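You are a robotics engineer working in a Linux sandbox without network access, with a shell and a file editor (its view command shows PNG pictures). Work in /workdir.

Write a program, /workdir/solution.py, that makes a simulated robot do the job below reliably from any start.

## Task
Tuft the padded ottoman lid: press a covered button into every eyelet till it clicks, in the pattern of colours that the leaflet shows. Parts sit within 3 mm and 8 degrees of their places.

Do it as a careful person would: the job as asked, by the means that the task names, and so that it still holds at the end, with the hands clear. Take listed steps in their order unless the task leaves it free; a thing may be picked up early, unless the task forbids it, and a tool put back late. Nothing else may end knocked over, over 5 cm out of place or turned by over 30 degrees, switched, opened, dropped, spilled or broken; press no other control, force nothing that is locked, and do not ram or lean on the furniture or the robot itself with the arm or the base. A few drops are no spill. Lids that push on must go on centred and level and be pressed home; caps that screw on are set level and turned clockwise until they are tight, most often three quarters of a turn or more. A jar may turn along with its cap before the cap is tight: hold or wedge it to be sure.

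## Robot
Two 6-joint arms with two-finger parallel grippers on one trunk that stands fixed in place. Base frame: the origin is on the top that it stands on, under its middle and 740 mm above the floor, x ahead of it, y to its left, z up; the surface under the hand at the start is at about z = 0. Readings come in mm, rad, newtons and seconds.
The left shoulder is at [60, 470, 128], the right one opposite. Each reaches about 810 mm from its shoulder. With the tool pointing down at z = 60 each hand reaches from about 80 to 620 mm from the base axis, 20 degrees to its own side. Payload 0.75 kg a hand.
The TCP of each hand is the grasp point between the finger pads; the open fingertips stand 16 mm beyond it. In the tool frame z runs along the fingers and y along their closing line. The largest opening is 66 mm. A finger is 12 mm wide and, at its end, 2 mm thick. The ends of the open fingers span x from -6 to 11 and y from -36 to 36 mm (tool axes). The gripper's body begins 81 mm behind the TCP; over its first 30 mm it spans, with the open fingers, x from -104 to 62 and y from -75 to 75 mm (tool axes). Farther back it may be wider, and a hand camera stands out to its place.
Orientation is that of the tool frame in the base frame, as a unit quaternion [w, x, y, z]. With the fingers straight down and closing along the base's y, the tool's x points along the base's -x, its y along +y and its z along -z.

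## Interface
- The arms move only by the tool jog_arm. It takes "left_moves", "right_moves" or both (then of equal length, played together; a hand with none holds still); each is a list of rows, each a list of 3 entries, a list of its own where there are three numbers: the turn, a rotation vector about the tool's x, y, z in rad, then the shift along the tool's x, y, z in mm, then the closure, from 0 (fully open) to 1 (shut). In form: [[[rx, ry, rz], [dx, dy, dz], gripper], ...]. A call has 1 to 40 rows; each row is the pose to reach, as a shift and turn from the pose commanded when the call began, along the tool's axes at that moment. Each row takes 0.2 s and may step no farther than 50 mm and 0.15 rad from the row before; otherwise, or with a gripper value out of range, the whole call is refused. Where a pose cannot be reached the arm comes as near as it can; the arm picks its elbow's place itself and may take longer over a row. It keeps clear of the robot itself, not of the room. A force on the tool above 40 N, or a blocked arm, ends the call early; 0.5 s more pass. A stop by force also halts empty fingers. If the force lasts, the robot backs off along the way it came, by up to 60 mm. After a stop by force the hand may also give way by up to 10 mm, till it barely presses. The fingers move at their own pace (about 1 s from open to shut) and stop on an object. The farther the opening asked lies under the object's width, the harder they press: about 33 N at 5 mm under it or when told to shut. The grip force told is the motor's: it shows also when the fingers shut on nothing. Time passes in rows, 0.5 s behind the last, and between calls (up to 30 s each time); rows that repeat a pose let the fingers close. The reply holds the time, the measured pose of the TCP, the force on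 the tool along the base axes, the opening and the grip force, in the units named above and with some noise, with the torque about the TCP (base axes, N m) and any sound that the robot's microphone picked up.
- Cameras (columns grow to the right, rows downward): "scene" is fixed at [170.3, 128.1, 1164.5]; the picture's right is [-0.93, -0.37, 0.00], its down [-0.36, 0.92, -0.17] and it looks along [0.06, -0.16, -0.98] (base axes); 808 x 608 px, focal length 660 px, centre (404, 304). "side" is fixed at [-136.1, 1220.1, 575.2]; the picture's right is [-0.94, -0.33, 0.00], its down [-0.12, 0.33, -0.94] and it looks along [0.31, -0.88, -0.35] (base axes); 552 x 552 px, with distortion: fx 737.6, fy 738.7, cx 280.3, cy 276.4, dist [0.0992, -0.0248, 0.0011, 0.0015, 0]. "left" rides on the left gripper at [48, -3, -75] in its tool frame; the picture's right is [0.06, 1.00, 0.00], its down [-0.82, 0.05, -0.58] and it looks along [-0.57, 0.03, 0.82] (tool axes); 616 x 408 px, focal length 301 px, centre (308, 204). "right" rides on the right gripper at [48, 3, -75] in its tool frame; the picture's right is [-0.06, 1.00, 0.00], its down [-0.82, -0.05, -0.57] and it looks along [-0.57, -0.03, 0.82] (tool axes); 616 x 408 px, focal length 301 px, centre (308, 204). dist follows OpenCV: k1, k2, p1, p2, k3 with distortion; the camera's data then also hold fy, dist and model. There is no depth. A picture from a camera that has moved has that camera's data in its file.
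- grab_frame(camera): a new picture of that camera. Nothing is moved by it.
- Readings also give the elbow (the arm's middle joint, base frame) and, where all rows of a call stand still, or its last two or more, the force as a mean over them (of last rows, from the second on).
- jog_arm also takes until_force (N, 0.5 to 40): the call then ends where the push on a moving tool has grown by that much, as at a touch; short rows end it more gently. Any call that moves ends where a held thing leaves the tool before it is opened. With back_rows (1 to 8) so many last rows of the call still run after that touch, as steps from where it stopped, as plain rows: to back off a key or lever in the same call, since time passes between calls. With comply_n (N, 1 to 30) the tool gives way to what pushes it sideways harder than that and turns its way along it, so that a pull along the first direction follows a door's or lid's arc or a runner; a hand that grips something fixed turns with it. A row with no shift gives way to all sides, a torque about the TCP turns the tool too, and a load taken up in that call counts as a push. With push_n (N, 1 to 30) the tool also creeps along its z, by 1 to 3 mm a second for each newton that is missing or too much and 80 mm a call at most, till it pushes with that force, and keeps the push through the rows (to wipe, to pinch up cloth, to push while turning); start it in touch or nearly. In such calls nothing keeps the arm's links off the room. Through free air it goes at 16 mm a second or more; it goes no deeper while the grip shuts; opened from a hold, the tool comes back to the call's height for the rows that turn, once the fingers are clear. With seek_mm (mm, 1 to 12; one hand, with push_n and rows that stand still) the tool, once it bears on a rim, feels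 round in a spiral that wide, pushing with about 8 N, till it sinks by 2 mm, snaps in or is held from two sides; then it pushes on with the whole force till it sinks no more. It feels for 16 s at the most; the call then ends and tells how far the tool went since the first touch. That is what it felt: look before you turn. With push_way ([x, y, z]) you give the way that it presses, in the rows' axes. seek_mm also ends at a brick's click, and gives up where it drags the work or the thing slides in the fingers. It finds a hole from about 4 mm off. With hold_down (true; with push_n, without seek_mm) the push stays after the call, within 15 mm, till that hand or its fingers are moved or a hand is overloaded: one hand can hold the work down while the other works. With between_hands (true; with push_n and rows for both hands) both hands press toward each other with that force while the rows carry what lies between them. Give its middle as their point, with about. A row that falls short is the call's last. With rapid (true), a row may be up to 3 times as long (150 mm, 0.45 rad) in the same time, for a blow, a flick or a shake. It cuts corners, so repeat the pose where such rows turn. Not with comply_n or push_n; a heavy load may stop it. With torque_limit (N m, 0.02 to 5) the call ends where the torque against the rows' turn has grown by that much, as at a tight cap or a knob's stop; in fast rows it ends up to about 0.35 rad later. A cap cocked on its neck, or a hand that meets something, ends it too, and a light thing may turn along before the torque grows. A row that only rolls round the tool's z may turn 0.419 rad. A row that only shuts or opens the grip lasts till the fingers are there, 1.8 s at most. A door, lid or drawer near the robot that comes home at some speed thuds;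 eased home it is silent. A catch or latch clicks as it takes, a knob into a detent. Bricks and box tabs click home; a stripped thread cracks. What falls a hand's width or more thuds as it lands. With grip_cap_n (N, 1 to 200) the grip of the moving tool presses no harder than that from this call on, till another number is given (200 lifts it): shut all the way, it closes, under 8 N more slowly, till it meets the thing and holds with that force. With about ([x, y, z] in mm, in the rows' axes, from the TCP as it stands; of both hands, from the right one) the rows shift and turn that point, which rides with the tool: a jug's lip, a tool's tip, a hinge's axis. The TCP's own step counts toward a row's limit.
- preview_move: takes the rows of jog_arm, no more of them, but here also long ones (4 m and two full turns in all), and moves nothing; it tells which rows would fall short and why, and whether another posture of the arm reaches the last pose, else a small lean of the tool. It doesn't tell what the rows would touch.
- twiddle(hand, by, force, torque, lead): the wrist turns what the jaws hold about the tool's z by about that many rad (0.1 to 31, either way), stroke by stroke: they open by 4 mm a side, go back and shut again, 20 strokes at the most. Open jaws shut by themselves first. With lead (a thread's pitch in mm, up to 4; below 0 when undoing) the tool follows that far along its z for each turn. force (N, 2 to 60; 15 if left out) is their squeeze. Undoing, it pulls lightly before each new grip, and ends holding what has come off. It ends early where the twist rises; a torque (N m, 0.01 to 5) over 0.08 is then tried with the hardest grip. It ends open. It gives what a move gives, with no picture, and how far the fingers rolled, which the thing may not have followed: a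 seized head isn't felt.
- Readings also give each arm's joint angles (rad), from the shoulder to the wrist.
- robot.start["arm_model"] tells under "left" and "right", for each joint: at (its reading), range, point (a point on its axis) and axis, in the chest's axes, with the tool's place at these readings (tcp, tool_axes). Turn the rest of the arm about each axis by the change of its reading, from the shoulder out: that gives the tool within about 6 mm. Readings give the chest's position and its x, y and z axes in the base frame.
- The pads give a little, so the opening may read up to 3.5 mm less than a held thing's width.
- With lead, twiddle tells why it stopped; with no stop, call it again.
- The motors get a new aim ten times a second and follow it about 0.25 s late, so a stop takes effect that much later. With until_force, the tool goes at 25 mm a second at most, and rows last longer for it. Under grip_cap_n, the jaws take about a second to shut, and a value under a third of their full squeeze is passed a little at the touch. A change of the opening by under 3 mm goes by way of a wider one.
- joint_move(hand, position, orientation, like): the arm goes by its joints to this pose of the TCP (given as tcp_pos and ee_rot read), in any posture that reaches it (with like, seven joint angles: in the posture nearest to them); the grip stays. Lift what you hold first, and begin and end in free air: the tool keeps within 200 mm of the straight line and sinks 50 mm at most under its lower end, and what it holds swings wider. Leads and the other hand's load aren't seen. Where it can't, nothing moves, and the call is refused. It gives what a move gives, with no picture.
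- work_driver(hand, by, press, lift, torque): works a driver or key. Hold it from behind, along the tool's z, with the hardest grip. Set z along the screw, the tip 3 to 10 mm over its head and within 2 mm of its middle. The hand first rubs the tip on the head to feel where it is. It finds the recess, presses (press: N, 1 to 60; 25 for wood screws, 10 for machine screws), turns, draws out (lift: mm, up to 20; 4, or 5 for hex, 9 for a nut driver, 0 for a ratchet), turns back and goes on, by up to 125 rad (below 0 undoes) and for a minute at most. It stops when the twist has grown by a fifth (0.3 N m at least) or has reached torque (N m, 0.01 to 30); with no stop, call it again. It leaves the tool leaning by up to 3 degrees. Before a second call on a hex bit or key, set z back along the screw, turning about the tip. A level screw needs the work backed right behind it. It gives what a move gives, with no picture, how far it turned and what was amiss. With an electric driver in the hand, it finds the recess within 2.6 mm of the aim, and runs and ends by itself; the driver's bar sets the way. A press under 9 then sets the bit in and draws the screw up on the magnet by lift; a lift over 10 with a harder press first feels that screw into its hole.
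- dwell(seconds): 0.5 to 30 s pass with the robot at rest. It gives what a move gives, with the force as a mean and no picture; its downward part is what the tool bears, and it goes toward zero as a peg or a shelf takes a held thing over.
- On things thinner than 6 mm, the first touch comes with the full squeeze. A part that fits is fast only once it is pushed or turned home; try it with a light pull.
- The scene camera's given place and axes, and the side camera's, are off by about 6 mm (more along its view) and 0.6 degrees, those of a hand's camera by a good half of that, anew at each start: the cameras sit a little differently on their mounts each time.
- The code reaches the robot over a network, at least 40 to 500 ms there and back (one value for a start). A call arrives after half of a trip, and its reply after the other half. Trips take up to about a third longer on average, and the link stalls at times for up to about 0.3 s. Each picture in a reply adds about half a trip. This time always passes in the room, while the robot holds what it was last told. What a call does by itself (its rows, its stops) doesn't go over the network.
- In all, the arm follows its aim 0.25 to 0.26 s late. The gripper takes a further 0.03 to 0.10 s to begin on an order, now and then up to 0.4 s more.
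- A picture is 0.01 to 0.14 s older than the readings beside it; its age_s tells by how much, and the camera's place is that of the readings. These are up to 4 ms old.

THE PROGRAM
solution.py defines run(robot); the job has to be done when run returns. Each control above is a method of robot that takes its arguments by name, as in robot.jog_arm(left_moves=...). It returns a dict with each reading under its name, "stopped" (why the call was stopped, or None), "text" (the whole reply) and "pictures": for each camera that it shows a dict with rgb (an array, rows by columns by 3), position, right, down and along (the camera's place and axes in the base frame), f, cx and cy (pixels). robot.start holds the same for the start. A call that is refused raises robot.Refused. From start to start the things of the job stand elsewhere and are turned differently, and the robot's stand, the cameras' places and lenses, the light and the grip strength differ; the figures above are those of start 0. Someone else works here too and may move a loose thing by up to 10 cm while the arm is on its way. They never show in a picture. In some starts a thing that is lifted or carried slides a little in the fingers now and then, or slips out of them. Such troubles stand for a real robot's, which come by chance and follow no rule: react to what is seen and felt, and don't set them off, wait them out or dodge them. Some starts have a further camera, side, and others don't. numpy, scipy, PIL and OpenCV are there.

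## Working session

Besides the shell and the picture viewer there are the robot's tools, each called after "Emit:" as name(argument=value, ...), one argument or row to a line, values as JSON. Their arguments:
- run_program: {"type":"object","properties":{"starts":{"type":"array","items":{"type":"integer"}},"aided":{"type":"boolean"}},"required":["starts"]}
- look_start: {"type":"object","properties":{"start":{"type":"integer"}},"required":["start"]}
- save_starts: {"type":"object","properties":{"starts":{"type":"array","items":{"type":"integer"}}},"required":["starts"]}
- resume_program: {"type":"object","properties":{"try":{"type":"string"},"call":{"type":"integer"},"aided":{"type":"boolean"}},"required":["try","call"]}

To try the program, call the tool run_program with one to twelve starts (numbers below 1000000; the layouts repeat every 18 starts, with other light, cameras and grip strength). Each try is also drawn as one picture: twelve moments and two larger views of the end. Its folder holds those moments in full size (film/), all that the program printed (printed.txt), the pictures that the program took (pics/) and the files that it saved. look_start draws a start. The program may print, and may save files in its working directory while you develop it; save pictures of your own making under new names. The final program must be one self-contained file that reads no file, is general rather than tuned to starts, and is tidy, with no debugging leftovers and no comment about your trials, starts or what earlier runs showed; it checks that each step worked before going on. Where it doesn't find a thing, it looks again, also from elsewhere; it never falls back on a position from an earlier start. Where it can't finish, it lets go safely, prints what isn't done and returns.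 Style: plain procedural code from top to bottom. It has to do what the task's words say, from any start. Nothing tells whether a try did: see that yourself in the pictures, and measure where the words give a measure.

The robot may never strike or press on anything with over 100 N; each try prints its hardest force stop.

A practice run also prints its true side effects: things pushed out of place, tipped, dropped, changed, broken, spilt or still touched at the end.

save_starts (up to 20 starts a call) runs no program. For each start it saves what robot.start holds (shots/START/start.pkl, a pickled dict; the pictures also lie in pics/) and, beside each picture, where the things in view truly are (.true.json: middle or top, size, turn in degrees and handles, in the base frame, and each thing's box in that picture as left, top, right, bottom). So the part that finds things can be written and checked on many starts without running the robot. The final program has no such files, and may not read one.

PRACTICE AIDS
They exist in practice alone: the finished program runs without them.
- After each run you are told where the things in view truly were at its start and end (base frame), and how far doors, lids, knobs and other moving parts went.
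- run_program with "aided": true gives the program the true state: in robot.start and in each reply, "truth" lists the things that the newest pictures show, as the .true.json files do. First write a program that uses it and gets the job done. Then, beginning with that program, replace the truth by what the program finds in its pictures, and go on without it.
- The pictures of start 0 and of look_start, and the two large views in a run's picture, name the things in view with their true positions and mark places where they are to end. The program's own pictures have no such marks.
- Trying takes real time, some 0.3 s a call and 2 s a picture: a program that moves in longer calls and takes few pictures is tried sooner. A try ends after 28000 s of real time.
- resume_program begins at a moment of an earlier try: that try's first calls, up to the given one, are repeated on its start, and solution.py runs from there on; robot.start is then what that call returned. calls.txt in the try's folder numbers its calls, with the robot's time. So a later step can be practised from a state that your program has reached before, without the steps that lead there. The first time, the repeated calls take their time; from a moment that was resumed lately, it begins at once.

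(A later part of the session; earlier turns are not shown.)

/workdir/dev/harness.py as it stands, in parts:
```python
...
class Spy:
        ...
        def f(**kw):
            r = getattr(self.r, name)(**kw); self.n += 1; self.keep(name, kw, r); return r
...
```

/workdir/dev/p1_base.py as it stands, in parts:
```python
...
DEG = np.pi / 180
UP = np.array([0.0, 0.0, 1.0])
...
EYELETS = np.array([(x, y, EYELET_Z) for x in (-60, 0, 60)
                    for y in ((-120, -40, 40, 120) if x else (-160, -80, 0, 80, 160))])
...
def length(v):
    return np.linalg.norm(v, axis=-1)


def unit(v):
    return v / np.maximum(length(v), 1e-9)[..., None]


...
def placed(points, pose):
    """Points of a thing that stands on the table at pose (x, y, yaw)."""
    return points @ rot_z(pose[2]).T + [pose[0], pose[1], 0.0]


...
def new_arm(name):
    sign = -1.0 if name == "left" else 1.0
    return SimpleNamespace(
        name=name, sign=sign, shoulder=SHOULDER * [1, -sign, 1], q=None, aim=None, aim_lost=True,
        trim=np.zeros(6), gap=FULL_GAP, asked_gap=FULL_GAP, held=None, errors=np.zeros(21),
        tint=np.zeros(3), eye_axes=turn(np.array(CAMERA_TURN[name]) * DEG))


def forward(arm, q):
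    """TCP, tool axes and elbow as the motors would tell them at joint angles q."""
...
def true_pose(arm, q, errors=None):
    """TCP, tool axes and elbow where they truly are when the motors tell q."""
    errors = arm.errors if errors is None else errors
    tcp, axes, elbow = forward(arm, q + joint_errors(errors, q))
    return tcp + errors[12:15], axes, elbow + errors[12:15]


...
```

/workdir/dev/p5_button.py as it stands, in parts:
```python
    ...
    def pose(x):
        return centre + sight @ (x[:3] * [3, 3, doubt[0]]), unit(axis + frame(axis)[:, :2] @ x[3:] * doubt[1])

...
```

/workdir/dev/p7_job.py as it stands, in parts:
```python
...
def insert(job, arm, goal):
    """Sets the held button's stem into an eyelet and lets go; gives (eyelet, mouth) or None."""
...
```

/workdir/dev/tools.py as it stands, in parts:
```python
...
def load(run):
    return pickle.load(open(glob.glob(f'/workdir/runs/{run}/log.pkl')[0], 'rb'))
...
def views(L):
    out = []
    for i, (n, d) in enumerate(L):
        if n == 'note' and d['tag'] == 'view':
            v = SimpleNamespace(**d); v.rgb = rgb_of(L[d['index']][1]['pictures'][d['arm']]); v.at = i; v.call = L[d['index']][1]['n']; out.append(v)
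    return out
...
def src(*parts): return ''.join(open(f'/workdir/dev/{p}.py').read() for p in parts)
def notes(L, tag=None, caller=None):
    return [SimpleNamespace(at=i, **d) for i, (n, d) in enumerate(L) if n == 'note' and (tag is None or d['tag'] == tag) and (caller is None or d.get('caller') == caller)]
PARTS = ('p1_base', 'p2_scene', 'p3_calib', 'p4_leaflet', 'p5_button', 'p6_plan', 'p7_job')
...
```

View /workdir/tmp/m0.png

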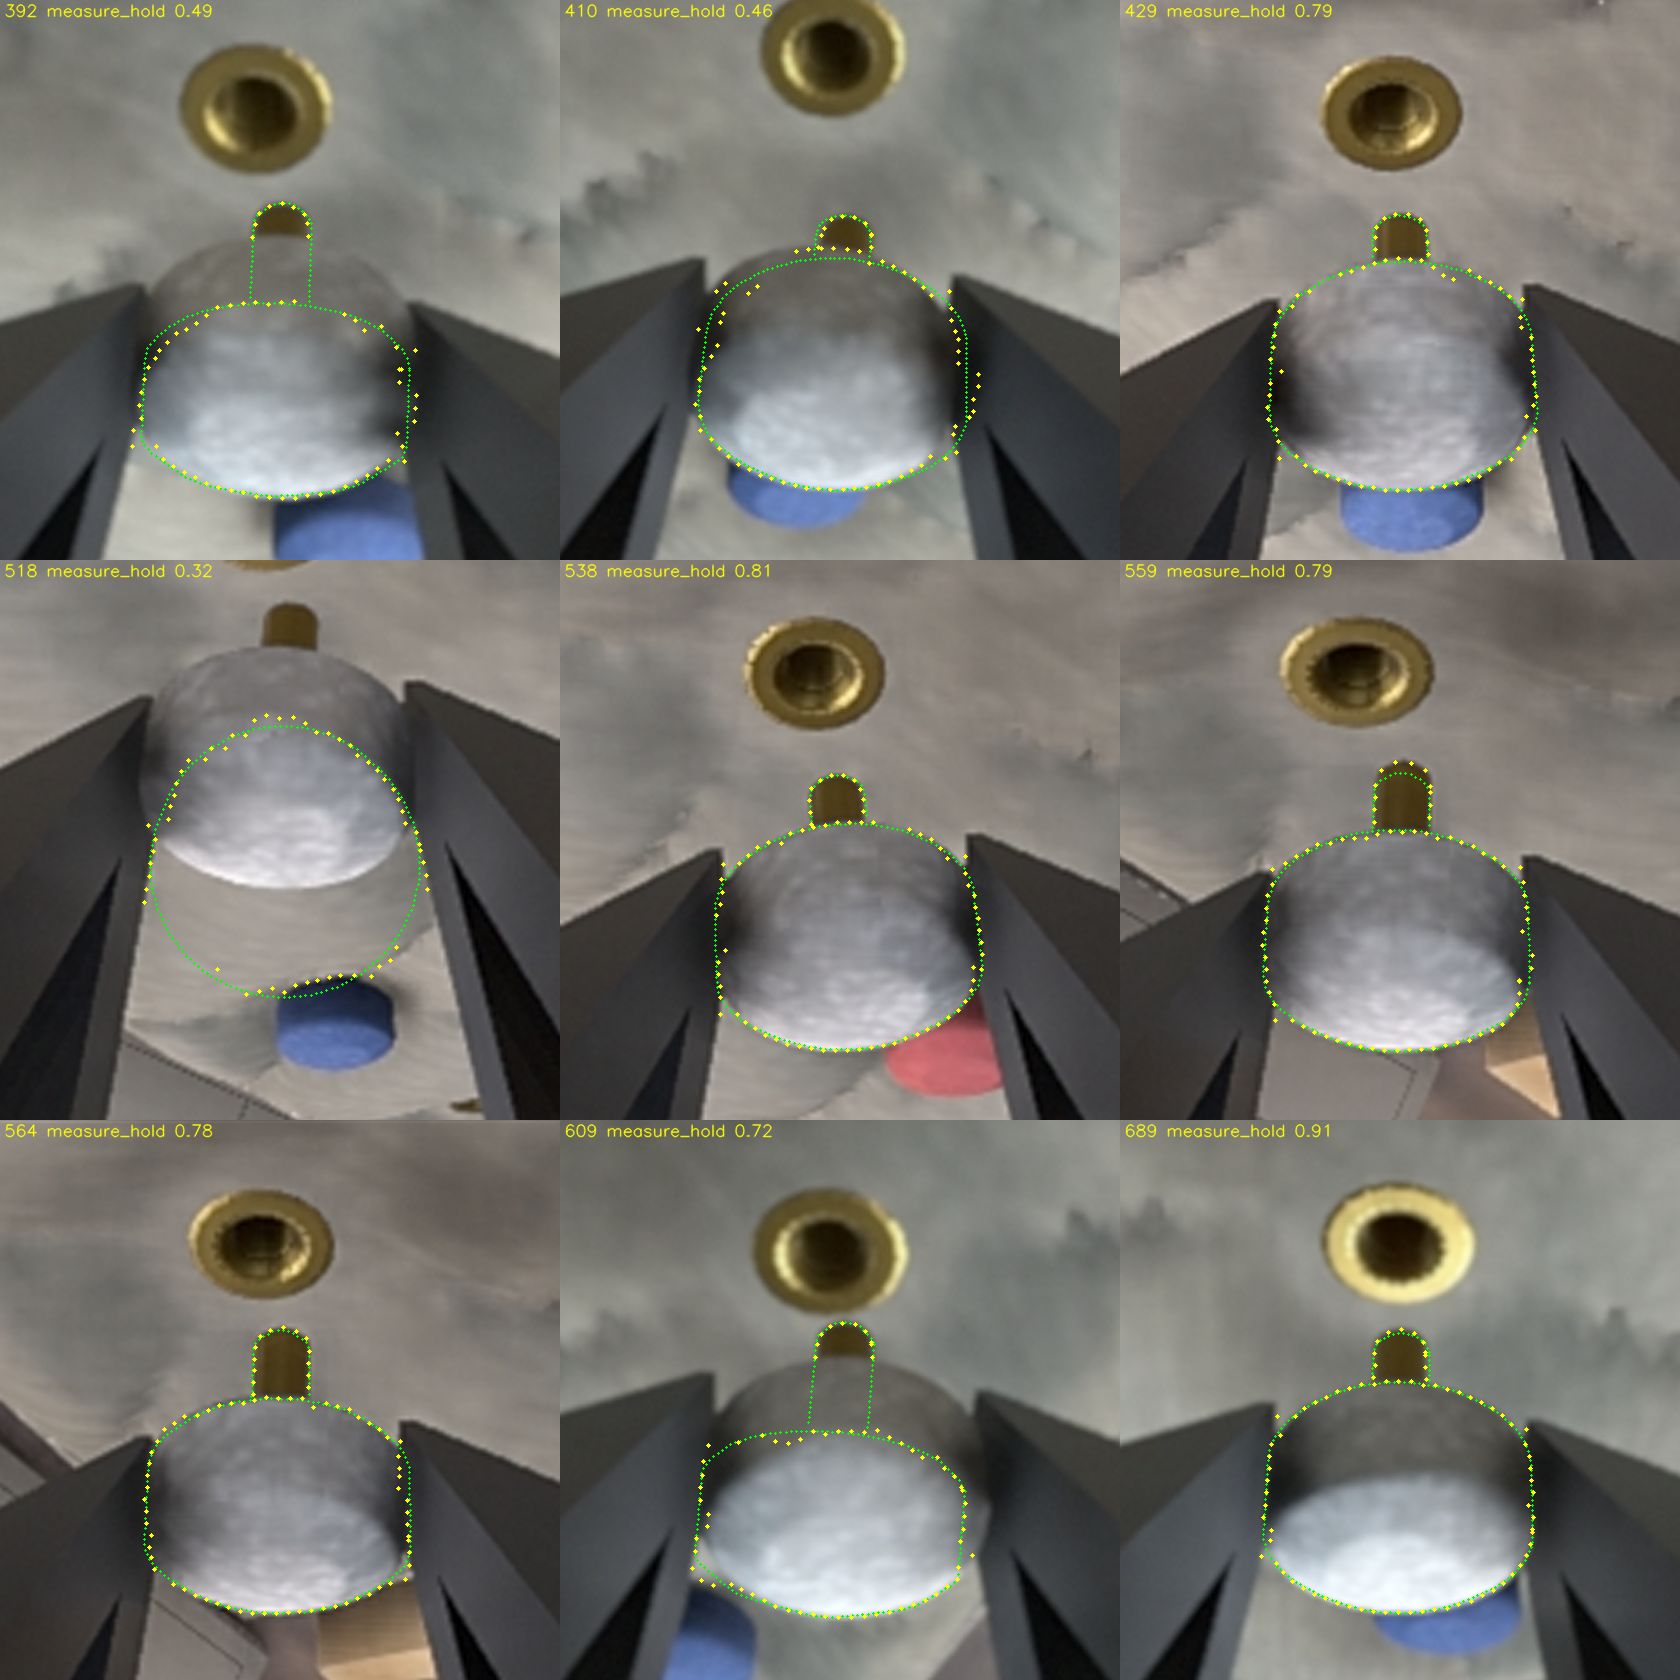

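```bash
cd /workdir && cat > tmp/v12.py <<'E'
# insertions against truth
import sys; sys.path.insert(0,'/workdir/dev')
from tools import *
exec(src(*PARTS))
L=load(sys.argv[1]); V=views(L)
lid=[t for t in L[0][1]['truth'] if 'lid' in t['name']][0]; tl=np.array([*lid['centre'][:2],((lid['yaw']+180)%180-90)*DEG])
seat={tuple(t['centre']) for n,d in L if n!='note' for t in d.get('truth',[]) if t['name']=='covered button' and t['centre'][2]==39 and t['tilt']<3}
if len(seat)>3:
    S=np.array(list(seat)); k=length(S[:,None,:2]-placed(EYELETS,tl)[:,:2]).argmin(1)
    tl=least_squares(lambda p:(placed(EYELETS,p)[k]-S)[:,:2].ravel(),tl).x
print('true lid',tl*[1,1,1/DEG],'est',V[-1].lid*[1,1,1/DEG])
E=placed(EYELETS,tl)
for m in notes(L,'move','descend'):
    lu=[x for x in notes(L,'line_up','g') if x.at<m.at]
    v=[v for v in V if v.at<m.at][-1]
    if v.caller!='hover' or not lu or lu[-1].at<v.at: continue
    if [x for x in notes(L,'move','rise') if v.at<x.at<m.at]: continue
    a=new_arm(v.arm); a.errors=v.errors; f=[f for f in notes(L,'fit_button') if f.at<m.at][-1]
    out=[]
    for at in (v.index,lu[-1].at-1,m.at-1):
        d=L[at][1]; t=min([t for t in d['truth'] if t['name']=='covered button'],key=lambda t:length(f.pose[0]-t['centre']))
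        e=E[length(E-t['centre']).argmin()]; R=true_pose(a,m.q)[1]; ahead=unit(-R[:,0]*[1,1,0]); B=np.array([ahead,np.cross(UP,ahead),UP])
        out.append('%s t%d'%((B@(t['centre']-e-[0,0,14.85])).round(1),t['tilt']))
    hold=unit(f.pose[1]@true_pose(a,v.q)[1])
    print(m.n,v.arm[0],f.guess['colour'][0],'s%.0f'%(np.arctan2(hold[0],hold[2])/DEG),'nlu',sum(x.at>v.at for x in lu),'lu err',(B@(forward(a,lu[-1].q)[0]-forward(a,lu[-1].start)[0])).round(1),'|',*out[1:],'| end',(B@(forward(a,m.q)[0]-forward(a,m.stops[-1])[0])).round(1),'F',(B@d[v.arm+'_wrist_force']).round(0))
E
python3 tmp/v12.py 011_start1
```

```text
true lid [331.57 -62.02  -0.2 ] est [333.46 -63.14  -0.52]
59 r r s23 nlu 1 lu err [ 1.8 -1.  -0.1] | [ 0.3 -1.   7.2] t1 [-1.  -0.2 -6.8] t1 | end [0.7 0.1 0.7] F [ 2. -0.  4.]
83 l r s23 nlu 1 lu err [1.1 0.1 1.2] | [-1.   1.9  8.2] t0 [-1.  -0.1 -7.8] t1 | end [ 1.4 -1.   0.5] F [0. 1. 4.]
122 l r s17 nlu 2 lu err [ 0.6 -0.4  2.9] | [-0.3 -0.5 10.2] t4 [-0.6  0.9 -7.8] t3 | end [ 0.7  0.3 -0.1] F [0. 1. 2.]
291 r b s36 nlu 1 lu err [ 0.9 -0.7 -0.1] | [-0.1 -1.8  6.2] t2 [ 0.1 -0.8 -6.8] t2 | end [1.  0.1 2.1] F [3. 1. 3.]
333 r b s30 nlu 2 lu err [ 0.6 -1.2 -0.1] | [-1.3 -1.8  7.2] t1 [-0.6  0.4 -5.8] t1 | end [1.1 0.3 1.6] F [3. 1. 4.]
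356 r b s31 nlu 1 lu err [ 0.9 -1.5  0.1] | [-0.5 -1.7  6.2] t1 [ 0.2  0.4 -8.8] t1 | end [ 1.3  0.1 -0.2] F [ 0. -1.  2.]
431 r w s23 nlu 1 lu err [-0.1 -1.6 -0.1] | [-1.2 -1.8  7.2] t1 [-0.2  0.1 -7.8] t1 | end [ 0.5 -0.1  0.5] F [ 0. -1.  2.]
472 l w s22 nlu 1 lu err [2.8 2.1 1.2] | [1.2 3.  7.2] t1 [-0.8  0.  -7.8] t1 | end [ 0.7 -0.7  1.4] F [2. 0. 2.]
540 r w s24 nlu 1 lu err [ 0.7 -1.6  0.7] | [ 0.5 -1.6  6.2] t1 [ 2.1 -0.1 -3.8] t5 | end [3.2 0.  5.5] F [ 0. -1.  6.]
561 r w s27 nlu 1 lu err [-0.2 -0.6  0. ] | [-2.9 -0.4  6.2] t4 [-0.7 -0.4 -2.8] t3 | end [2.3 0.4 6. ] F [ 1. -0.  6.]
566 r w s30 nlu 1 lu err [-0.1 -0.6 -2.1] | [ 2.3 -2.3  3.2] t1 [ 5.1 -1.2 -1.8] t9 | end [ 2.5 -0.3  7.3] F [2. 0. 9.]
588 r w s22 nlu 1 lu err [-0.9 -0.5 -0.2] | [-2.3 -0.5  6.2] t1 [-0.2  0.2 -7.8] t1 | end [1.  0.6 0.6] F [0. 0. 2.]
649 l w s31 nlu 2 lu err [ 0.2 -0.5 -0.1] | [-0.6  1.5  5.2] t2 [ 0.3  1.  -6.8] t6 | end [ 1.8 -0.5  2.3] F [2. 1. 2.]
691 l w s28 nlu 1 lu err [ 3.1 -0.4  0.2] | [2.9 0.1 5.2] t10 [ 0.8  2.2 -6.8] t10 | end [0.7 1.7 3.6] F [3. 1. 3.]
696 l w s28 nlu 1 lu err [ 1.2  1.2 -1.8] | [3.4 2.6 3.2] t2 [ 4.3  0.5 -1.8] t6 | end [ 2.5 -0.2  6.7] F [ 1. -1.  9.]
702 l w s33 nlu 2 lu err [ 0.2  1.3 -0.9] | [-1.4  1.5  4.2] t2 [-0.6  0.8 -8.8] t2 | end [1.4 0.2 0.9] F [ 3. -0.  4.]
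777 r w s26 nlu 1 lu err [ 1.5 -1.3 -0.8] | [ 0.8 -1.9  5.2] t0 [ 1.5  0.3 -6.8] t7 | end [2.1 0.7 1.9] F [0. 1. 2.]
```

```bash
cd /workdir && cat > tmp/v13.py <<'E'
import sys; sys.path.insert(0,'/workdir/dev')
from tools import *
exec(src(*PARTS))
for run in sys.argv[1:]:
  L=load(run); N=notes(L,'line_up'); M=notes(L,'move','descend'); V=views(L)
  first=[];later=[];fin=[]
  for k,x in enumerate(N):
    again=k and np.allclose(N[k-1].start,x.start)
    r=(x.q-x.start)*x.sense*1000
    (later if again else first).append(r)
    v=[v for v in V if v.at<x.at][-1]
    last=k+1==len(N) or not np.allclose(N[k+1].start,x.start)
    m=[m for m in M if m.at>x.at][:1]
    if again: print(x.n,v.caller,'prev',((N[k-1].q-x.start)*x.sense*1000).round(0),'now',r.round(0),'move',(np.abs(x.goal-x.start)*1000).round(0))
    if last and m and v.caller=='pick':
        a=new_arm(x.arm); fin.append(np.r_[(m[0].q-m[0].stops[-1])*x.sense*1000,forward(a,m[0].q)[0]-forward(a,m[0].stops[-1])[0]])
  for nm,A in (('first',first),('later',later),('pick end',fin)): print(nm,len(A),np.mean(A,0).round(1),np.std(A,0).round(1))
E
python3 tmp/v13.py 011_start1
```

```text
121 hover prev [-1.  6. -1.  5. -1.  4.] now [-2. -8.  5. -7.  8. -5.] move [ 0.  4. 13.  1. 17.  2.]
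332 hover prev [ 3.  3. -6.  8. -5.  9.] now [ -7.  -1.   3. -15.   8. -17.] move [ 0. 10.  8. 10. 17. 12.]
424 pick prev [ 4. -6.  4.  1.  7. -0.] now [-0.  1. -4. -4. -7. -3.] move [ 0. 57. 27. 55. 73. 70.]
513 pick prev [ 4.  2. -3.  2. -2.  7.] now [-1.  3. -1. -3.  2. -2.] move [ 0. 35. 15.  0. 49.  4.]
533 pick prev [ 4. -1. -1. -4.  0.  0.] now [-3. -2. -0.  2. -1.  0.] move [ 0. 53. 26. 53. 68. 67.]
626 pick prev [ 6. -1. -1. -7.  8. -5.] now [-0. -0.  1.  2. -2. -1.] move [ 0. 38. 17.  3. 53. 14.]
648 hover prev [ 3.  4. -7.  4.  2. 12.] now [-2.  1. -3. -3. -5. -6.] move [ 0.  9.  8.  2. 17.  2.]
684 pick prev [ 4.  0. -2. -1.  1. -7.] now [-6.  6. -8. -2. -2.  6.] move [ 0. 29. 20.  0. 49.  2.]
701 hover prev [ 3.  1. -1.  3.  1.  4.] now [-2.  2.  0.  1.  1. -1.] move [ 0.  9.  8. 12. 15. 15.]
732 pick prev [ -1. -12.  21.   7.  12.   9.] now [ -0.   9. -18.  -5.  -8.  -9.] move [ 0. 26. 16. 11. 35. 26.]
first 59 [-0.1  0.  -0.5  1.1  1.7  1.8] [2.5 4.  5.9 4.1 5.  5.8]
later 10 [-2.4  1.  -2.6 -3.4 -0.5 -3.7] [2.2 4.2 6.3 4.9 5.2 5.8]
pick end 30 [ 1.5  1.8 -1.5 -0.  -2.6 -1.2 -0.3 -0.1 -0.3] [1.5 3.5 5.1 4.  5.  5.8 0.6 0.8 0.9]
```

```bash
cd /workdir && ls && cat build.sh && wc -l dev/*.py && cat dev/p1_base.py
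```

```text
bak
build.sh
dev
pics
runs
shots
solution.py
start0
tmp
#!/bin/bash
cd /workdir
if [ "$1" = final ]; then cat dev/p[1-7]_*.py | grep -v '^ *debug(' > solution.py; else cat dev/p[1-7]_*.py dev/harness.py > solution.py; fi
python3 -m pyflakes solution.py 2>/dev/null; python3 -c "import ast;ast.parse(open('solution.py').read())"; wc -l solution.py
   11 dev/c0.py
   38 dev/c1.py
   47 dev/calib.py
   29 dev/e1.py
  138 dev/explib.py
   82 dev/harness.py
  519 dev/p1_base.py
  273 dev/p2_scene.py
  127 dev/p3_calib.py
   51 dev/p4_leaflet.py
  154 dev/p5_button.py
  120 dev/p6_plan.py
  314 dev/p7_job.py
   57 dev/pnp.py
   37 dev/tools.py
   22 dev/view.py
 2019 total
"""Tufts the ottoman lid: a covered button goes into every eyelet, as the leaflet shows.

Lengths are in mm and angles in rad. A button's pose is the middle of its head's rim and
its axis, which points from the head to the tip of the stem.
"""
import itertools
from types import SimpleNamespace

import cv2
import numpy as np
from scipy.ndimage import map_coordinates
from scipy.optimize import least_squares, linear_sum_assignment, minimize
from scipy.spatial.transform import Rotation

DEG = np.pi / 180
UP = np.array([0.0, 0.0, 1.0])

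# The robot.
SHOULDER = np.array([60.0, 470.0, 128.0])
UPPER_ARM, FOREARM, WRIST_TO_TCP, ARM_KINK = 305.9, 300.0, 199.75, 0.1958
JOINT_MIN = np.array([-2.9, -1.7, 0.55, -2.0, 0.35, -2.95])
JOINT_MAX = np.array([2.9, 1.18, 2.98, 2.0, 2.14, 2.95])
BACK_OFF = np.array([0.006, 0.012, 0.012, 0.01, 0.012, 0.01])
FULL_GAP = 66.0
FINGER_CORNERS = np.array([(8.3, side * FULL_GAP / 2, 15.0) for side in (-1, 1)])
CAMERA_PLACE = {"left": [48.0, -3.0, -75.0], "right": [48.0, 3.0, -75.0]}
CAMERA_TURN = {"left": [-28.08, -26.45, 83.6], "right": [-26.85, -28.5, 90.22]}
# Upright cylinders (x, y, radius, top) round the trunk and the feet of the arms.
ROBOT_POSTS = [(0, 0, 58, 62), (-5, 0, 40, 2000)] + [
    (60, y, radius, top) for y in (-470, 470) for radius, top in ((105, 15), (72, 205))]

# The parts.
LID_SIZE, BOARD_SIZE, PADDING_SIZE = (234.0, 424.0, 50.0), (234.0, 424.0, 20.0), (212.0, 402.0, 50.0)
EYELET_Z, EYELET_RADIUS = 40.0, 9.0
EYELETS = np.array([(x, y, EYELET_Z) for x in (-60, 0, 60)
                    for y in ((-120, -40, 40, 120) if x else (-160, -80, 0, 80, 160))])
CLOTH = np.array([(x, y, LID_SIZE[2]) for x in (-60, 0, 60)
                  for y in ((-160, -80, 0, 80, 160) if x else (-120, -40, 40, 120))])
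BLOCK_SIZE = (215.0, 100.0, 22.0)
LEAFLET_WIDTH, LEAFLET_DEPTH, LEAFLET_HEIGHT, LEAFLET_LEAN = 420.0, 193.0, 265.0, 28 * DEG
HEAD_RADIUS, STEM_RADIUS, UNDERSIDE, STEM_TIP = 13.0, 3.0, 5.7, 21.7
PROUD = 2.0  # how high a button stands over its eyelet before the click


# ---------------------------------------------------------------- geometry

def length(v):
    return np.linalg.norm(v, axis=-1)


def unit(v):
    return v / np.maximum(length(v), 1e-9)[..., None]


def angle(a, b):
    return np.arccos(np.clip(np.sum(unit(a) * unit(b), -1), -1, 1))


def turn(vector):
    return Rotation.from_rotvec(vector).as_matrix()


def rot_y(a):
    c, s, o = np.cos(a), np.sin(a), np.zeros(np.shape(a))
    return np.stack([c, o, s, o, o + 1, o, -s, o, c], -1).reshape(o.shape + (3, 3))


def rot_z(a):
    c, s, o = np.cos(a), np.sin(a), np.zeros(np.shape(a))
    return np.stack([c, -s, o, s, c, o, o, o, o + 1], -1).reshape(o.shape + (3, 3))


def grid(*values):
    """Every combination of the values, as one flat array for each."""
    return [g.ravel() for g in np.meshgrid(*values, indexing="ij")]


def frame(axis):
    """Axes whose third is the given one and whose second is level."""
    level = unit(np.cross(UP, axis) + [0, 1e-6, 0])
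    return np.stack([np.cross(level, axis), level, axis], -1)


def tilted(tilt, yaw):
    """The direction that lies by `tilt` from straight down toward the yaw."""
    return np.stack([np.sin(tilt) * np.cos(yaw), np.sin(tilt) * np.sin(yaw), -np.cos(tilt) + 0 * yaw], -1)


def tool_axes(heading, lean):
    """The tool pointing down, then leaning so that the fingers point toward the heading."""
    return rot_z(heading) @ rot_y(np.pi - lean)


def placed(points, pose):
    """Points of a thing that stands on the table at pose (x, y, yaw)."""
    return points @ rot_z(pose[2]).T + [pose[0], pose[1], 0.0]


def seen_from(points, pose):
    return (points - np.array([pose[0], pose[1], 0.0])) @ rot_z(pose[2])


# ---------------------------------------------------------------- the arms' kinematics

def new_arm(name):
    sign = -1.0 if name == "left" else 1.0
    return SimpleNamespace(
        name=name, sign=sign, shoulder=SHOULDER * [1, -sign, 1], q=None, aim=None, aim_lost=True,
        trim=np.zeros(6), gap=FULL_GAP, asked_gap=FULL_GAP, held=None, errors=np.zeros(21),
        tint=np.zeros(3), eye_axes=turn(np.array(CAMERA_TURN[name]) * DEG))


def forward(arm, q):
    """TCP, tool axes and elbow as the motors would tell them at joint angles q."""
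    swing = rot_z(arm.sign * q[..., 0])
    elbow = arm.shoulder + UPPER_ARM * (swing @ rot_y(q[..., 1] + ARM_KINK))[..., 2]
    fore = swing @ rot_y(q[..., 1] + q[..., 2])
    axes = fore @ rot_z(arm.sign * q[..., 3]) @ rot_y(q[..., 4]) @ rot_z(arm.sign * q[..., 5])
    return elbow + FOREARM * fore[..., 2] + WRIST_TO_TCP * axes[..., 2], axes, elbow


def inverse(arm, tcp, axes):
    """Joint angles for a pose, elbow up; the arm lies straight where it is out of reach."""
    wrist = tcp - WRIST_TO_TCP * axes[..., 2] - arm.shoulder
    swing = np.arctan2(wrist[..., 1], wrist[..., 0])
    bend = np.arccos(np.clip((length(wrist) ** 2 - UPPER_ARM ** 2 - FOREARM ** 2)
                             / (2 * UPPER_ARM * FOREARM), -1, 1))
    upper = (np.arctan2(length(wrist[..., :2]), wrist[..., 2])
             - np.arctan2(FOREARM * np.sin(bend), UPPER_ARM + FOREARM * np.cos(bend)))
    rest = np.swapaxes(rot_z(swing) @ rot_y(upper + bend), -1, -2) @ axes
    return np.stack([arm.sign * swing, upper - ARM_KINK, bend + ARM_KINK,
                     arm.sign * np.arctan2(rest[..., 1, 2], rest[..., 0, 2]),
                     np.arccos(np.clip(rest[..., 2, 2], -1, 1)),
                     arm.sign * np.arctan2(rest[..., 2, 1], -rest[..., 2, 0])], -1)


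def weight_lever(q):
    """How the hand's height changes with each joint, which is the load of its weight."""
    pitch = q[..., 1] + q[..., 2]
    cp, sp, c3, s3, c4, s4 = (f(a) for a in (pitch, q[..., 3], q[..., 4])
                              for f in (np.cos, np.sin))
    elbow = -FOREARM * sp - 70 * (sp * c4 + cp * c3 * s4)
    shoulder = elbow - UPPER_ARM * np.sin(q[..., 1] + ARM_KINK)
    return np.stack([0 * cp, shoulder, elbow, 70 * sp * s3 * s4,
                     -70 * (cp * s4 + sp * c3 * c4), 0 * cp], -1) / 400


def joint_errors(errors, q):
    """The errors of an arm are 6 joint offsets, 6 sags, foot shift, camera turn and shift."""
    return errors[:6] + errors[6:12] * weight_lever(q)


def true_pose(arm, q, errors=None):
    """TCP, tool axes and elbow where they truly are when the motors tell q."""
    errors = arm.errors if errors is None else errors
    tcp, axes, elbow = forward(arm, q + joint_errors(errors, q))
    return tcp + errors[12:15], axes, elbow + errors[12:15]


def joints_for(arm, tcp, axes):
    """What the motors must tell for the tool truly to be at a pose."""
    q = inverse(arm, tcp - arm.errors[12:15], axes)
    return q - joint_errors(arm.errors, q - joint_errors(arm.errors, q))


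def strain(q):
    """A cost that rises near the joints' limits and is infinite beyond them."""
    spare = np.minimum(q - JOINT_MIN, JOINT_MAX - q)
    cost = np.sum(np.clip(1 - spare / 0.3, 0, 1) ** 2, -1) + 0.3 * q[..., 3] ** 2
    return np.where(spare.min(-1) < 0, np.inf, cost + 0.05 * q[..., 5] ** 2)


def bearing(arm, point):
    return np.arctan2(point[1] - arm.shoulder[1], point[0] - arm.shoulder[0])


# ---------------------------------------------------------------- keeping clear

def hand_spheres(gap):
    """The gripper as spheres (x, y, z, radius) in the tool frame, margins included."""
    spheres = []
    for z in (16, 9, 2, -6, -16, -28, -40, -55, -70):
        back = np.interp(z, (-70, -40, 6, 16), (-20, -24, -8, -6))
        front = np.interp(z, (-70, -40, 6, 16), (20, 30, 11, 6))
        thick = np.interp(z, (-70, -50, -30, -5, 16), (29, 29, 24, 12, 2))
        margin = np.interp(z, (-40, 16), (5, 0))
        outline = ((back, 0), (front, 0), (back, thick), (front, thick), (0, thick))
        spheres += [(x, side * (gap / 2 + y), z, margin) for side in (-1, 1) for x, y in outline]
    spheres += [(x * (1.6 if abs(y) < 30 else 1), y, z, 7)
                for x in (-22, 22) for y in range(-78, 79, 26) for z in (-72, -102)]
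    spheres += [(53, 0, -83, 19), (-65, 0, -100, 25)]
    spheres += [(x, y, z, 7) for x, z in ((-100, -95), (-108, -138)) for y in (-22, 0, 22)]
    return np.array(spheres + [(0, 0, z, 42) for z in (-120, -160, -200)], float)


def wedge(pose, faces):
    """A convex solid from its faces (normal, a point on it), standing at the pose."""
    normals = np.array([normal for normal, _ in faces], float) @ rot_z(pose[2]).T
    return normals, np.sum(normals * placed(np.array([p for _, p in faces], float), pose), 1)


def box(pose, size):
    sides = np.array([(1, 0, 0), (-1, 0, 0), (0, 1, 0), (0, -1, 0), (0, 0, 1)])
    return wedge(pose, [(n, n * size * [0.5, 0.5, 1]) for n in sides])


def obstacles(job, but=None):
    """The solids and upright cylinders that stand on the table, without the button `but`."""
    if job.lid is None:
        return [], ROBOT_POSTS
    half = LEAFLET_WIDTH / 2
    solids = [box(job.lid, BOARD_SIZE), box(job.lid, PADDING_SIZE)]
    solids += [box(pose, BLOCK_SIZE) for pose in job.blocks]
    solids += [box(pose, size) for pose, size in job.clutter]
    solids.append(wedge(job.leaflet, [
        ((-np.cos(LEAFLET_LEAN), 0, np.sin(LEAFLET_LEAN)), (-4, 0, 0)),
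        ((0, 1, 0), (0, half + 3, 0)), ((0, -1, 0), (0, -half - 3, 0)),
        ((1, 0, 0), (LEAFLET_DEPTH, 0, 0)), (UP, (0, 0, LEAFLET_HEIGHT + 5))]))
    posts = ROBOT_POSTS + [(*b.centre[:2], HEAD_RADIUS + 2, b.centre[2] + 10)
                           for b in job.loose if b is not but]
    posts += [(*p[:2], HEAD_RADIUS, EYELET_Z + 14) for p in placed(EYELETS, job.lid)[job.seated]]
    return solids, posts


def room_at(points, things):
    """How far points are from the nearest obstacle; the table itself is not counted."""
    solids, posts = things
    x, y, z = np.moveaxis(points, -1, 0)
    room = np.full(x.shape, np.inf)
    for normals, offsets in solids:
        beyond = np.tensordot(normals, points, (1, -1)).T - offsets
        room = np.minimum(room, beyond.T.max(0))
    for px, py, radius, top in posts:
        room = np.minimum(room, np.maximum(np.hypot(x - px, y - py) - radius, z - top))
    return room


def arm_spheres(arm, q, gap, load=None):
    """Middles and radii of the spheres that cover hand, forearm and load."""
    spheres = hand_spheres(gap)
    if load is not None:
        spheres = np.vstack([spheres, (*load.centre, HEAD_RADIUS + 1),
                             (*(load.centre + STEM_TIP * load.axis), STEM_RADIUS)])
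    tcp, axes, elbow = true_pose(arm, q)
    wrist = tcp - WRIST_TO_TCP * axes[..., 2]
    forearm = np.stack([wrist + part * (elbow - wrist) for part in (0.2, 0.4, 0.6, 0.8)], -2)
    hand = tcp[..., None, :] + spheres[:, :3] @ np.swapaxes(axes, -1, -2)
    return np.concatenate([hand, forearm], -2), np.r_[spheres[:, 3], [45] * 4]


def clearance(arm, q, things, gap, load=None):
    """For each posture, the least room that hand, forearm and load have round them."""
    points, radii = arm_spheres(arm, q, gap, load)
    return (np.minimum(room_at(points, things), points[..., 2]) - radii).min(-1)


def pose_cost(arm, q, things, gap, least, ample, load=None):
    """Strain and tightness of postures; infinite with less room than `least`."""
    cost = strain(q)
    fit = np.isfinite(cost)
    if fit.any():
        room = clearance(arm, q[fit], things, gap, load)
        tight = np.clip((ample - room) / (ample - least), 0, 1)
        cost[fit] += np.where(room < least, np.inf, 3 * tight ** 2)
    return cost


# ---------------------------------------------------------------- moving

def read_pose(reply, arm):
    w, x, y, z = reply[arm.name + "_ee_rot"]
    return np.array(reply[arm.name + "_tcp_pos"], float), Rotation.from_quat([x, y, z, w]).as_matrix()


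def take_readings(job, reply):
    for arm in job.arms:
        arm.q = inverse(arm, *read_pose(reply, arm))
        arm.gap = reply[arm.name + "_finger_gap"]
    job.clicked |= "snap" in reply["text"]


def rows_for(arm, path):
    """jog_arm's rows for a path of joint angles, from the pose last commanded."""
    tcp, axes, _ = forward(arm, np.array(path))
    turns = Rotation.from_matrix(arm.aim[1].T @ axes).as_rotvec()
    shifts = (tcp - arm.aim[0]) @ arm.aim[1]
    closure = float(np.clip(1 - arm.asked_gap / FULL_GAP, 0, 1))
    return [[t.tolist(), s.tolist(), closure] for t, s in zip(turns, shifts)]


def play(job, arm, path, **guard):
    """Sends a path in as few calls as can be; tells whether it ran to its end."""
    while True:
        rows = rows_for(arm, path[:40])
        rows = list(itertools.takewhile(lambda row: length(row[0]) < 2.0, rows))
        before = arm.aim[0]
        reply = job.robot.jog_arm(**{arm.name + "_moves": rows}, **guard)
        take_readings(job, reply)
        arm.aim, path = forward(arm, path[len(rows) - 1])[:2], path[len(rows):]
        if "on the row's line" in reply["text"]:
            way = unit(arm.aim[0] - before)
            arm.aim = before + way * (way @ (read_pose(reply, arm)[0] - before)), arm.aim[1]
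        elif reply["stopped"] or "out of reach" in reply["text"]:
            arm.aim = read_pose(reply, arm)
        elif path:
            continue
        else:
            return True
        arm.aim_lost = True
        return False


def leg(arm, start, end, pace):
    """Joint angles from after `start` up to `end`, the TCP going `pace` mm a row at most."""
    tcp, axes, _ = forward(arm, np.linspace(start, end, 9))
    turns = Rotation.from_matrix(np.swapaxes(axes[:-1], 1, 2) @ axes[1:]).magnitude()
    rows = max(8 * length(np.diff(tcp, axis=0)).max() / pace, 8 * turns.max() / 0.115,
               np.abs(end - start).max() / 0.13, 1)
    return list(np.linspace(start, end, int(np.ceil(rows)) + 1)[1:])


def command(arm, q, travel):
    """What to command for the soft joints to come to rest at q when they go this way."""
    lever = weight_lever(q)
    friction = np.array([0.002, 0.012 * abs(lever[1]), 0.006, 0.003, 0.004, 0.003])
    sag = [0, 0.0145, 0.012, 0, 0.005, 0] * lever
    return q + sag + friction * np.clip(travel / 0.004, -1, 1) + arm.trim


def move(job, arm, stops, pace=44.0, sense=None, **guard):
    """Takes the arm through the postures `stops`, first taking up the slack of each leg."""
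    path = [inverse(arm, *arm.aim)]
    for last, q in zip([arm.q] + stops, stops):
        travel = q - last if sense is None else sense
        path += leg(arm, path[-1], command(arm, last, travel), 40.0)
        path += leg(arm, path[-1], command(arm, q, travel), pace)
    return play(job, arm, path[1:], **guard)


def line_up(job, arm, start, goal, within):
    """Stops at `start` so that going on will miss `goal` by no more than so many mm.

    Friction holds a joint short of its command, so each one backs off and comes up in the
    sense in which it is to go on. Gives these senses, or None if the arm was stopped.
    """
    sense = np.where(goal >= start, 1.0, -1.0)
    for _ in range(3):
        back = command(arm, start - sense * BACK_OFF, -sense)
        path = leg(arm, inverse(arm, *arm.aim), back, 10.0)
        if not play(job, arm, path + list(np.linspace(back, command(arm, start, sense), 4))):
            return None
        arm.trim = np.clip(arm.trim + start - arm.q, -0.025, 0.025)
        stuck = np.where((goal - arm.q) * sense < 0, arm.q, goal)
        debug(start=start, goal=goal, q=arm.q, sense=sense, trim=arm.trim, arm=arm.name)
        if length(forward(arm, stuck)[0] - forward(arm, goal)[0]) < within:
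            break
    return sense


def shifted(arm, q, shift):
    tcp, axes, _ = true_pose(arm, q)
    return joints_for(arm, tcp + shift, axes)


def descend(job, arm, q, pace, force, sense=None):
    """Goes down to a posture until something pushes back; gives the height that is left."""
    for _ in range(2):
        top = true_pose(arm, arm.q)[0][2]
        arrived = move(job, arm, [q], pace, sense, until_force=force)
        height = true_pose(arm, arm.q)[0][2]
        if arrived or top - height > 3:
            break
    return height - true_pose(arm, q)[0][2]


def rise(job, arm, height, way=UP):
    return move(job, arm, [shifted(arm, arm.q, height * way)], 12.0)


def set_gap(job, arm, gap):
    arm.asked_gap = gap
    return play(job, arm, [inverse(arm, *arm.aim)])


def ways_out(arm, q):
    """The posture itself, and postures above it and drawn back toward the shoulder."""
    tcp, axes, _ = true_pose(arm, q)
    rise, back = grid((0, 45, 100, 190), (0, 70, 160))
    inward = unit((arm.shoulder - tcp) * [1, 1, 0])
    out = joints_for(arm, tcp + np.outer(rise, UP) + np.outer(back, inward), axes[None].repeat(12, 0))
    return [q] + list(out[1:][np.isfinite(strain(out[1:]))])


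def route(job, arm, goal):
    """The shortest list of postures that takes the arm to the goal clear of everything."""
    things, gap = obstacles(job), max(arm.gap, arm.asked_gap)
    ends = np.array([arm.q, goal])
    end_room = clearance(arm, ends, things, gap, arm.held)
    options = [[arm.q, a, b, goal] for a in ways_out(arm, arm.q) for b in ways_out(arm, goal)]
    options.sort(key=lambda stops: length(np.diff(true_pose(arm, np.array(stops))[0], axis=0)).sum())
    best, best_spare = None, -np.inf
    for stops in options:
        path = np.array([q for a, b in zip(stops, stops[1:]) for q in leg(arm, a, b, 22)])
        along = np.cumsum(length(np.diff(true_pose(arm, np.vstack([arm.q, path]))[0], axis=0)))
        wanted = np.minimum(end_room[0] + 0.2 * along, end_room[1] + 0.2 * (along[-1] - along))
        spare = (clearance(arm, path, things, gap, arm.held) - np.minimum(wanted - 5, 30)).min()
        if spare > best_spare:
            best, best_spare = stops, spare
        if spare >= 0:
            break
    return [b for a, b in zip(best, best[1:]) if a is not b] if best_spare > -12 else None


def follow_route(job, arm, goal):
    stops = route(job, arm, goal)
    if stops is None:
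        return False
    arm.trim = np.zeros(6)
    if not move(job, arm, stops) or np.abs(arm.q - goal).max() > 0.06:
        return False
    arm.trim = np.clip(0.8 * (goal - arm.q), -0.012, 0.012)
    return True


def park(job, arm):
    """Takes the arm out to its own side, high up, where it hides nothing."""
    tcp = arm.shoulder + [110, -arm.sign * 225, 205]
    axes = tool_axes(bearing(arm, tcp), 0.0)
    goal = inverse(arm, tcp, axes)
    if np.abs(arm.q - goal).max() > 0.1 and not follow_route(job, arm, goal):
        return False
    if arm.aim_lost:
        x, y, z, w = Rotation.from_matrix(axes).as_quat().tolist()
        take_readings(job, job.robot.joint_move(hand=arm.name, position=tcp.tolist(),
                                                orientation=[w, x, y, z]))
        arm.aim, arm.aim_lost = (tcp, axes), False
    return True


def travel(job, arm, goal, gap=None):
    """Takes the arm to a posture, with the other arm out of the way; tells whether it got there."""
    arm.asked_gap = arm.asked_gap if gap is None else gap
    return all(park(job, other) for other in job.arms if other is not arm) and follow_route(job, arm, goal)


# ---------------------------------------------------------------- cameras

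def mount(arm, errors):
    """The hand camera's place and axes in the tool frame."""
    return CAMERA_PLACE[arm.name] + errors[18:21], turn(errors[15:18]) @ arm.eye_axes


def hand_camera(arm, view, errors=None):
    """The view with the place and axes that the camera truly had."""
    errors = arm.errors if errors is None else errors
    tcp, axes, _ = true_pose(arm, view.q, errors)
    eye, eye_axes = mount(arm, errors)
    return SimpleNamespace(**{**vars(view), "place": tcp + axes @ eye, "axes": axes @ eye_axes})


def take_picture(job, name):
    reply = job.robot.grab_frame(camera=name)
    job.clicked |= "snap" in reply["text"]
    picture = reply["pictures"][name]
    left, _, right = np.linalg.svd(np.array([picture[k] for k in ("right", "down", "along")]).T)
    return SimpleNamespace(rgb=np.asarray(picture["rgb"], np.float32), f=picture["f"],
                           middle=np.array([picture["cx"], picture["cy"]]),
                           place=np.array(picture["position"], float), axes=left @ right)


def hand_picture(job, arm):
    view = take_picture(job, arm.name)
    view.q, view.tint = arm.q, arm.tint
    return hand_camera(arm, view)


def project(view, points):
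    local = (points - view.place) @ view.axes
    return local[..., :2] / np.maximum(local[..., 2:], 1.0) * view.f + view.middle


def rays(view, pixels):
    flat = (pixels - view.middle) / view.f
    return unit(np.concatenate([flat, np.ones_like(flat[..., :1])], -1) @ view.axes.T)


def at_height(view, pixels, z):
    ray = rays(view, pixels)
    return view.place + ray * (z - view.place[2]) / np.minimum(ray[..., 2:], -1e-3)


def resected(view, points, pixels, shifts, turns):
    """The view, moved by about `shifts` mm and `turns` rad to show the points at these pixels."""
    def moved(x):
        return SimpleNamespace(f=view.f, middle=view.middle, place=view.place + x[:3] * shifts,
                               axes=turn(x[3:] * turns) @ view.axes)

    return moved(least_squares(lambda x: np.r_[(project(moved(x), points) - pixels).ravel() / 0.3, x],
                               np.zeros(6), loss="soft_l1").x)


def viewpoints(job, arm, target, distance, above=20 * DEG):
    """Postures that show the target from a distance, that far above the picture's middle."""
    heading, lean = grid(np.arange(-165, 166, 15) * DEG, np.arange(-30, 56, 5) * DEG)
    axes = tool_axes(heading + bearing(arm, target), lean)
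    eye, eye_axes = mount(arm, arm.errors)
    sight = eye_axes @ [0, -np.sin(above), np.cos(above)]
    q = joints_for(arm, target - axes @ (eye + distance * sight), axes)
    cost = pose_cost(arm, q, obstacles(job), FULL_GAP, 22, 45)
    return SimpleNamespace(q=q, cost=cost, heading=heading, lean=lean, sight=axes @ sight)


def view_from(job, arm, options, dislike):
    """Goes to the best of the viewpoints and takes a picture; None if there is none."""
    cost = options.cost + dislike
    best = np.argmin(cost)
    if not np.isfinite(cost[best]) or not travel(job, arm, options.q[best], FULL_GAP):
        return None
    return hand_picture(job, arm)
```

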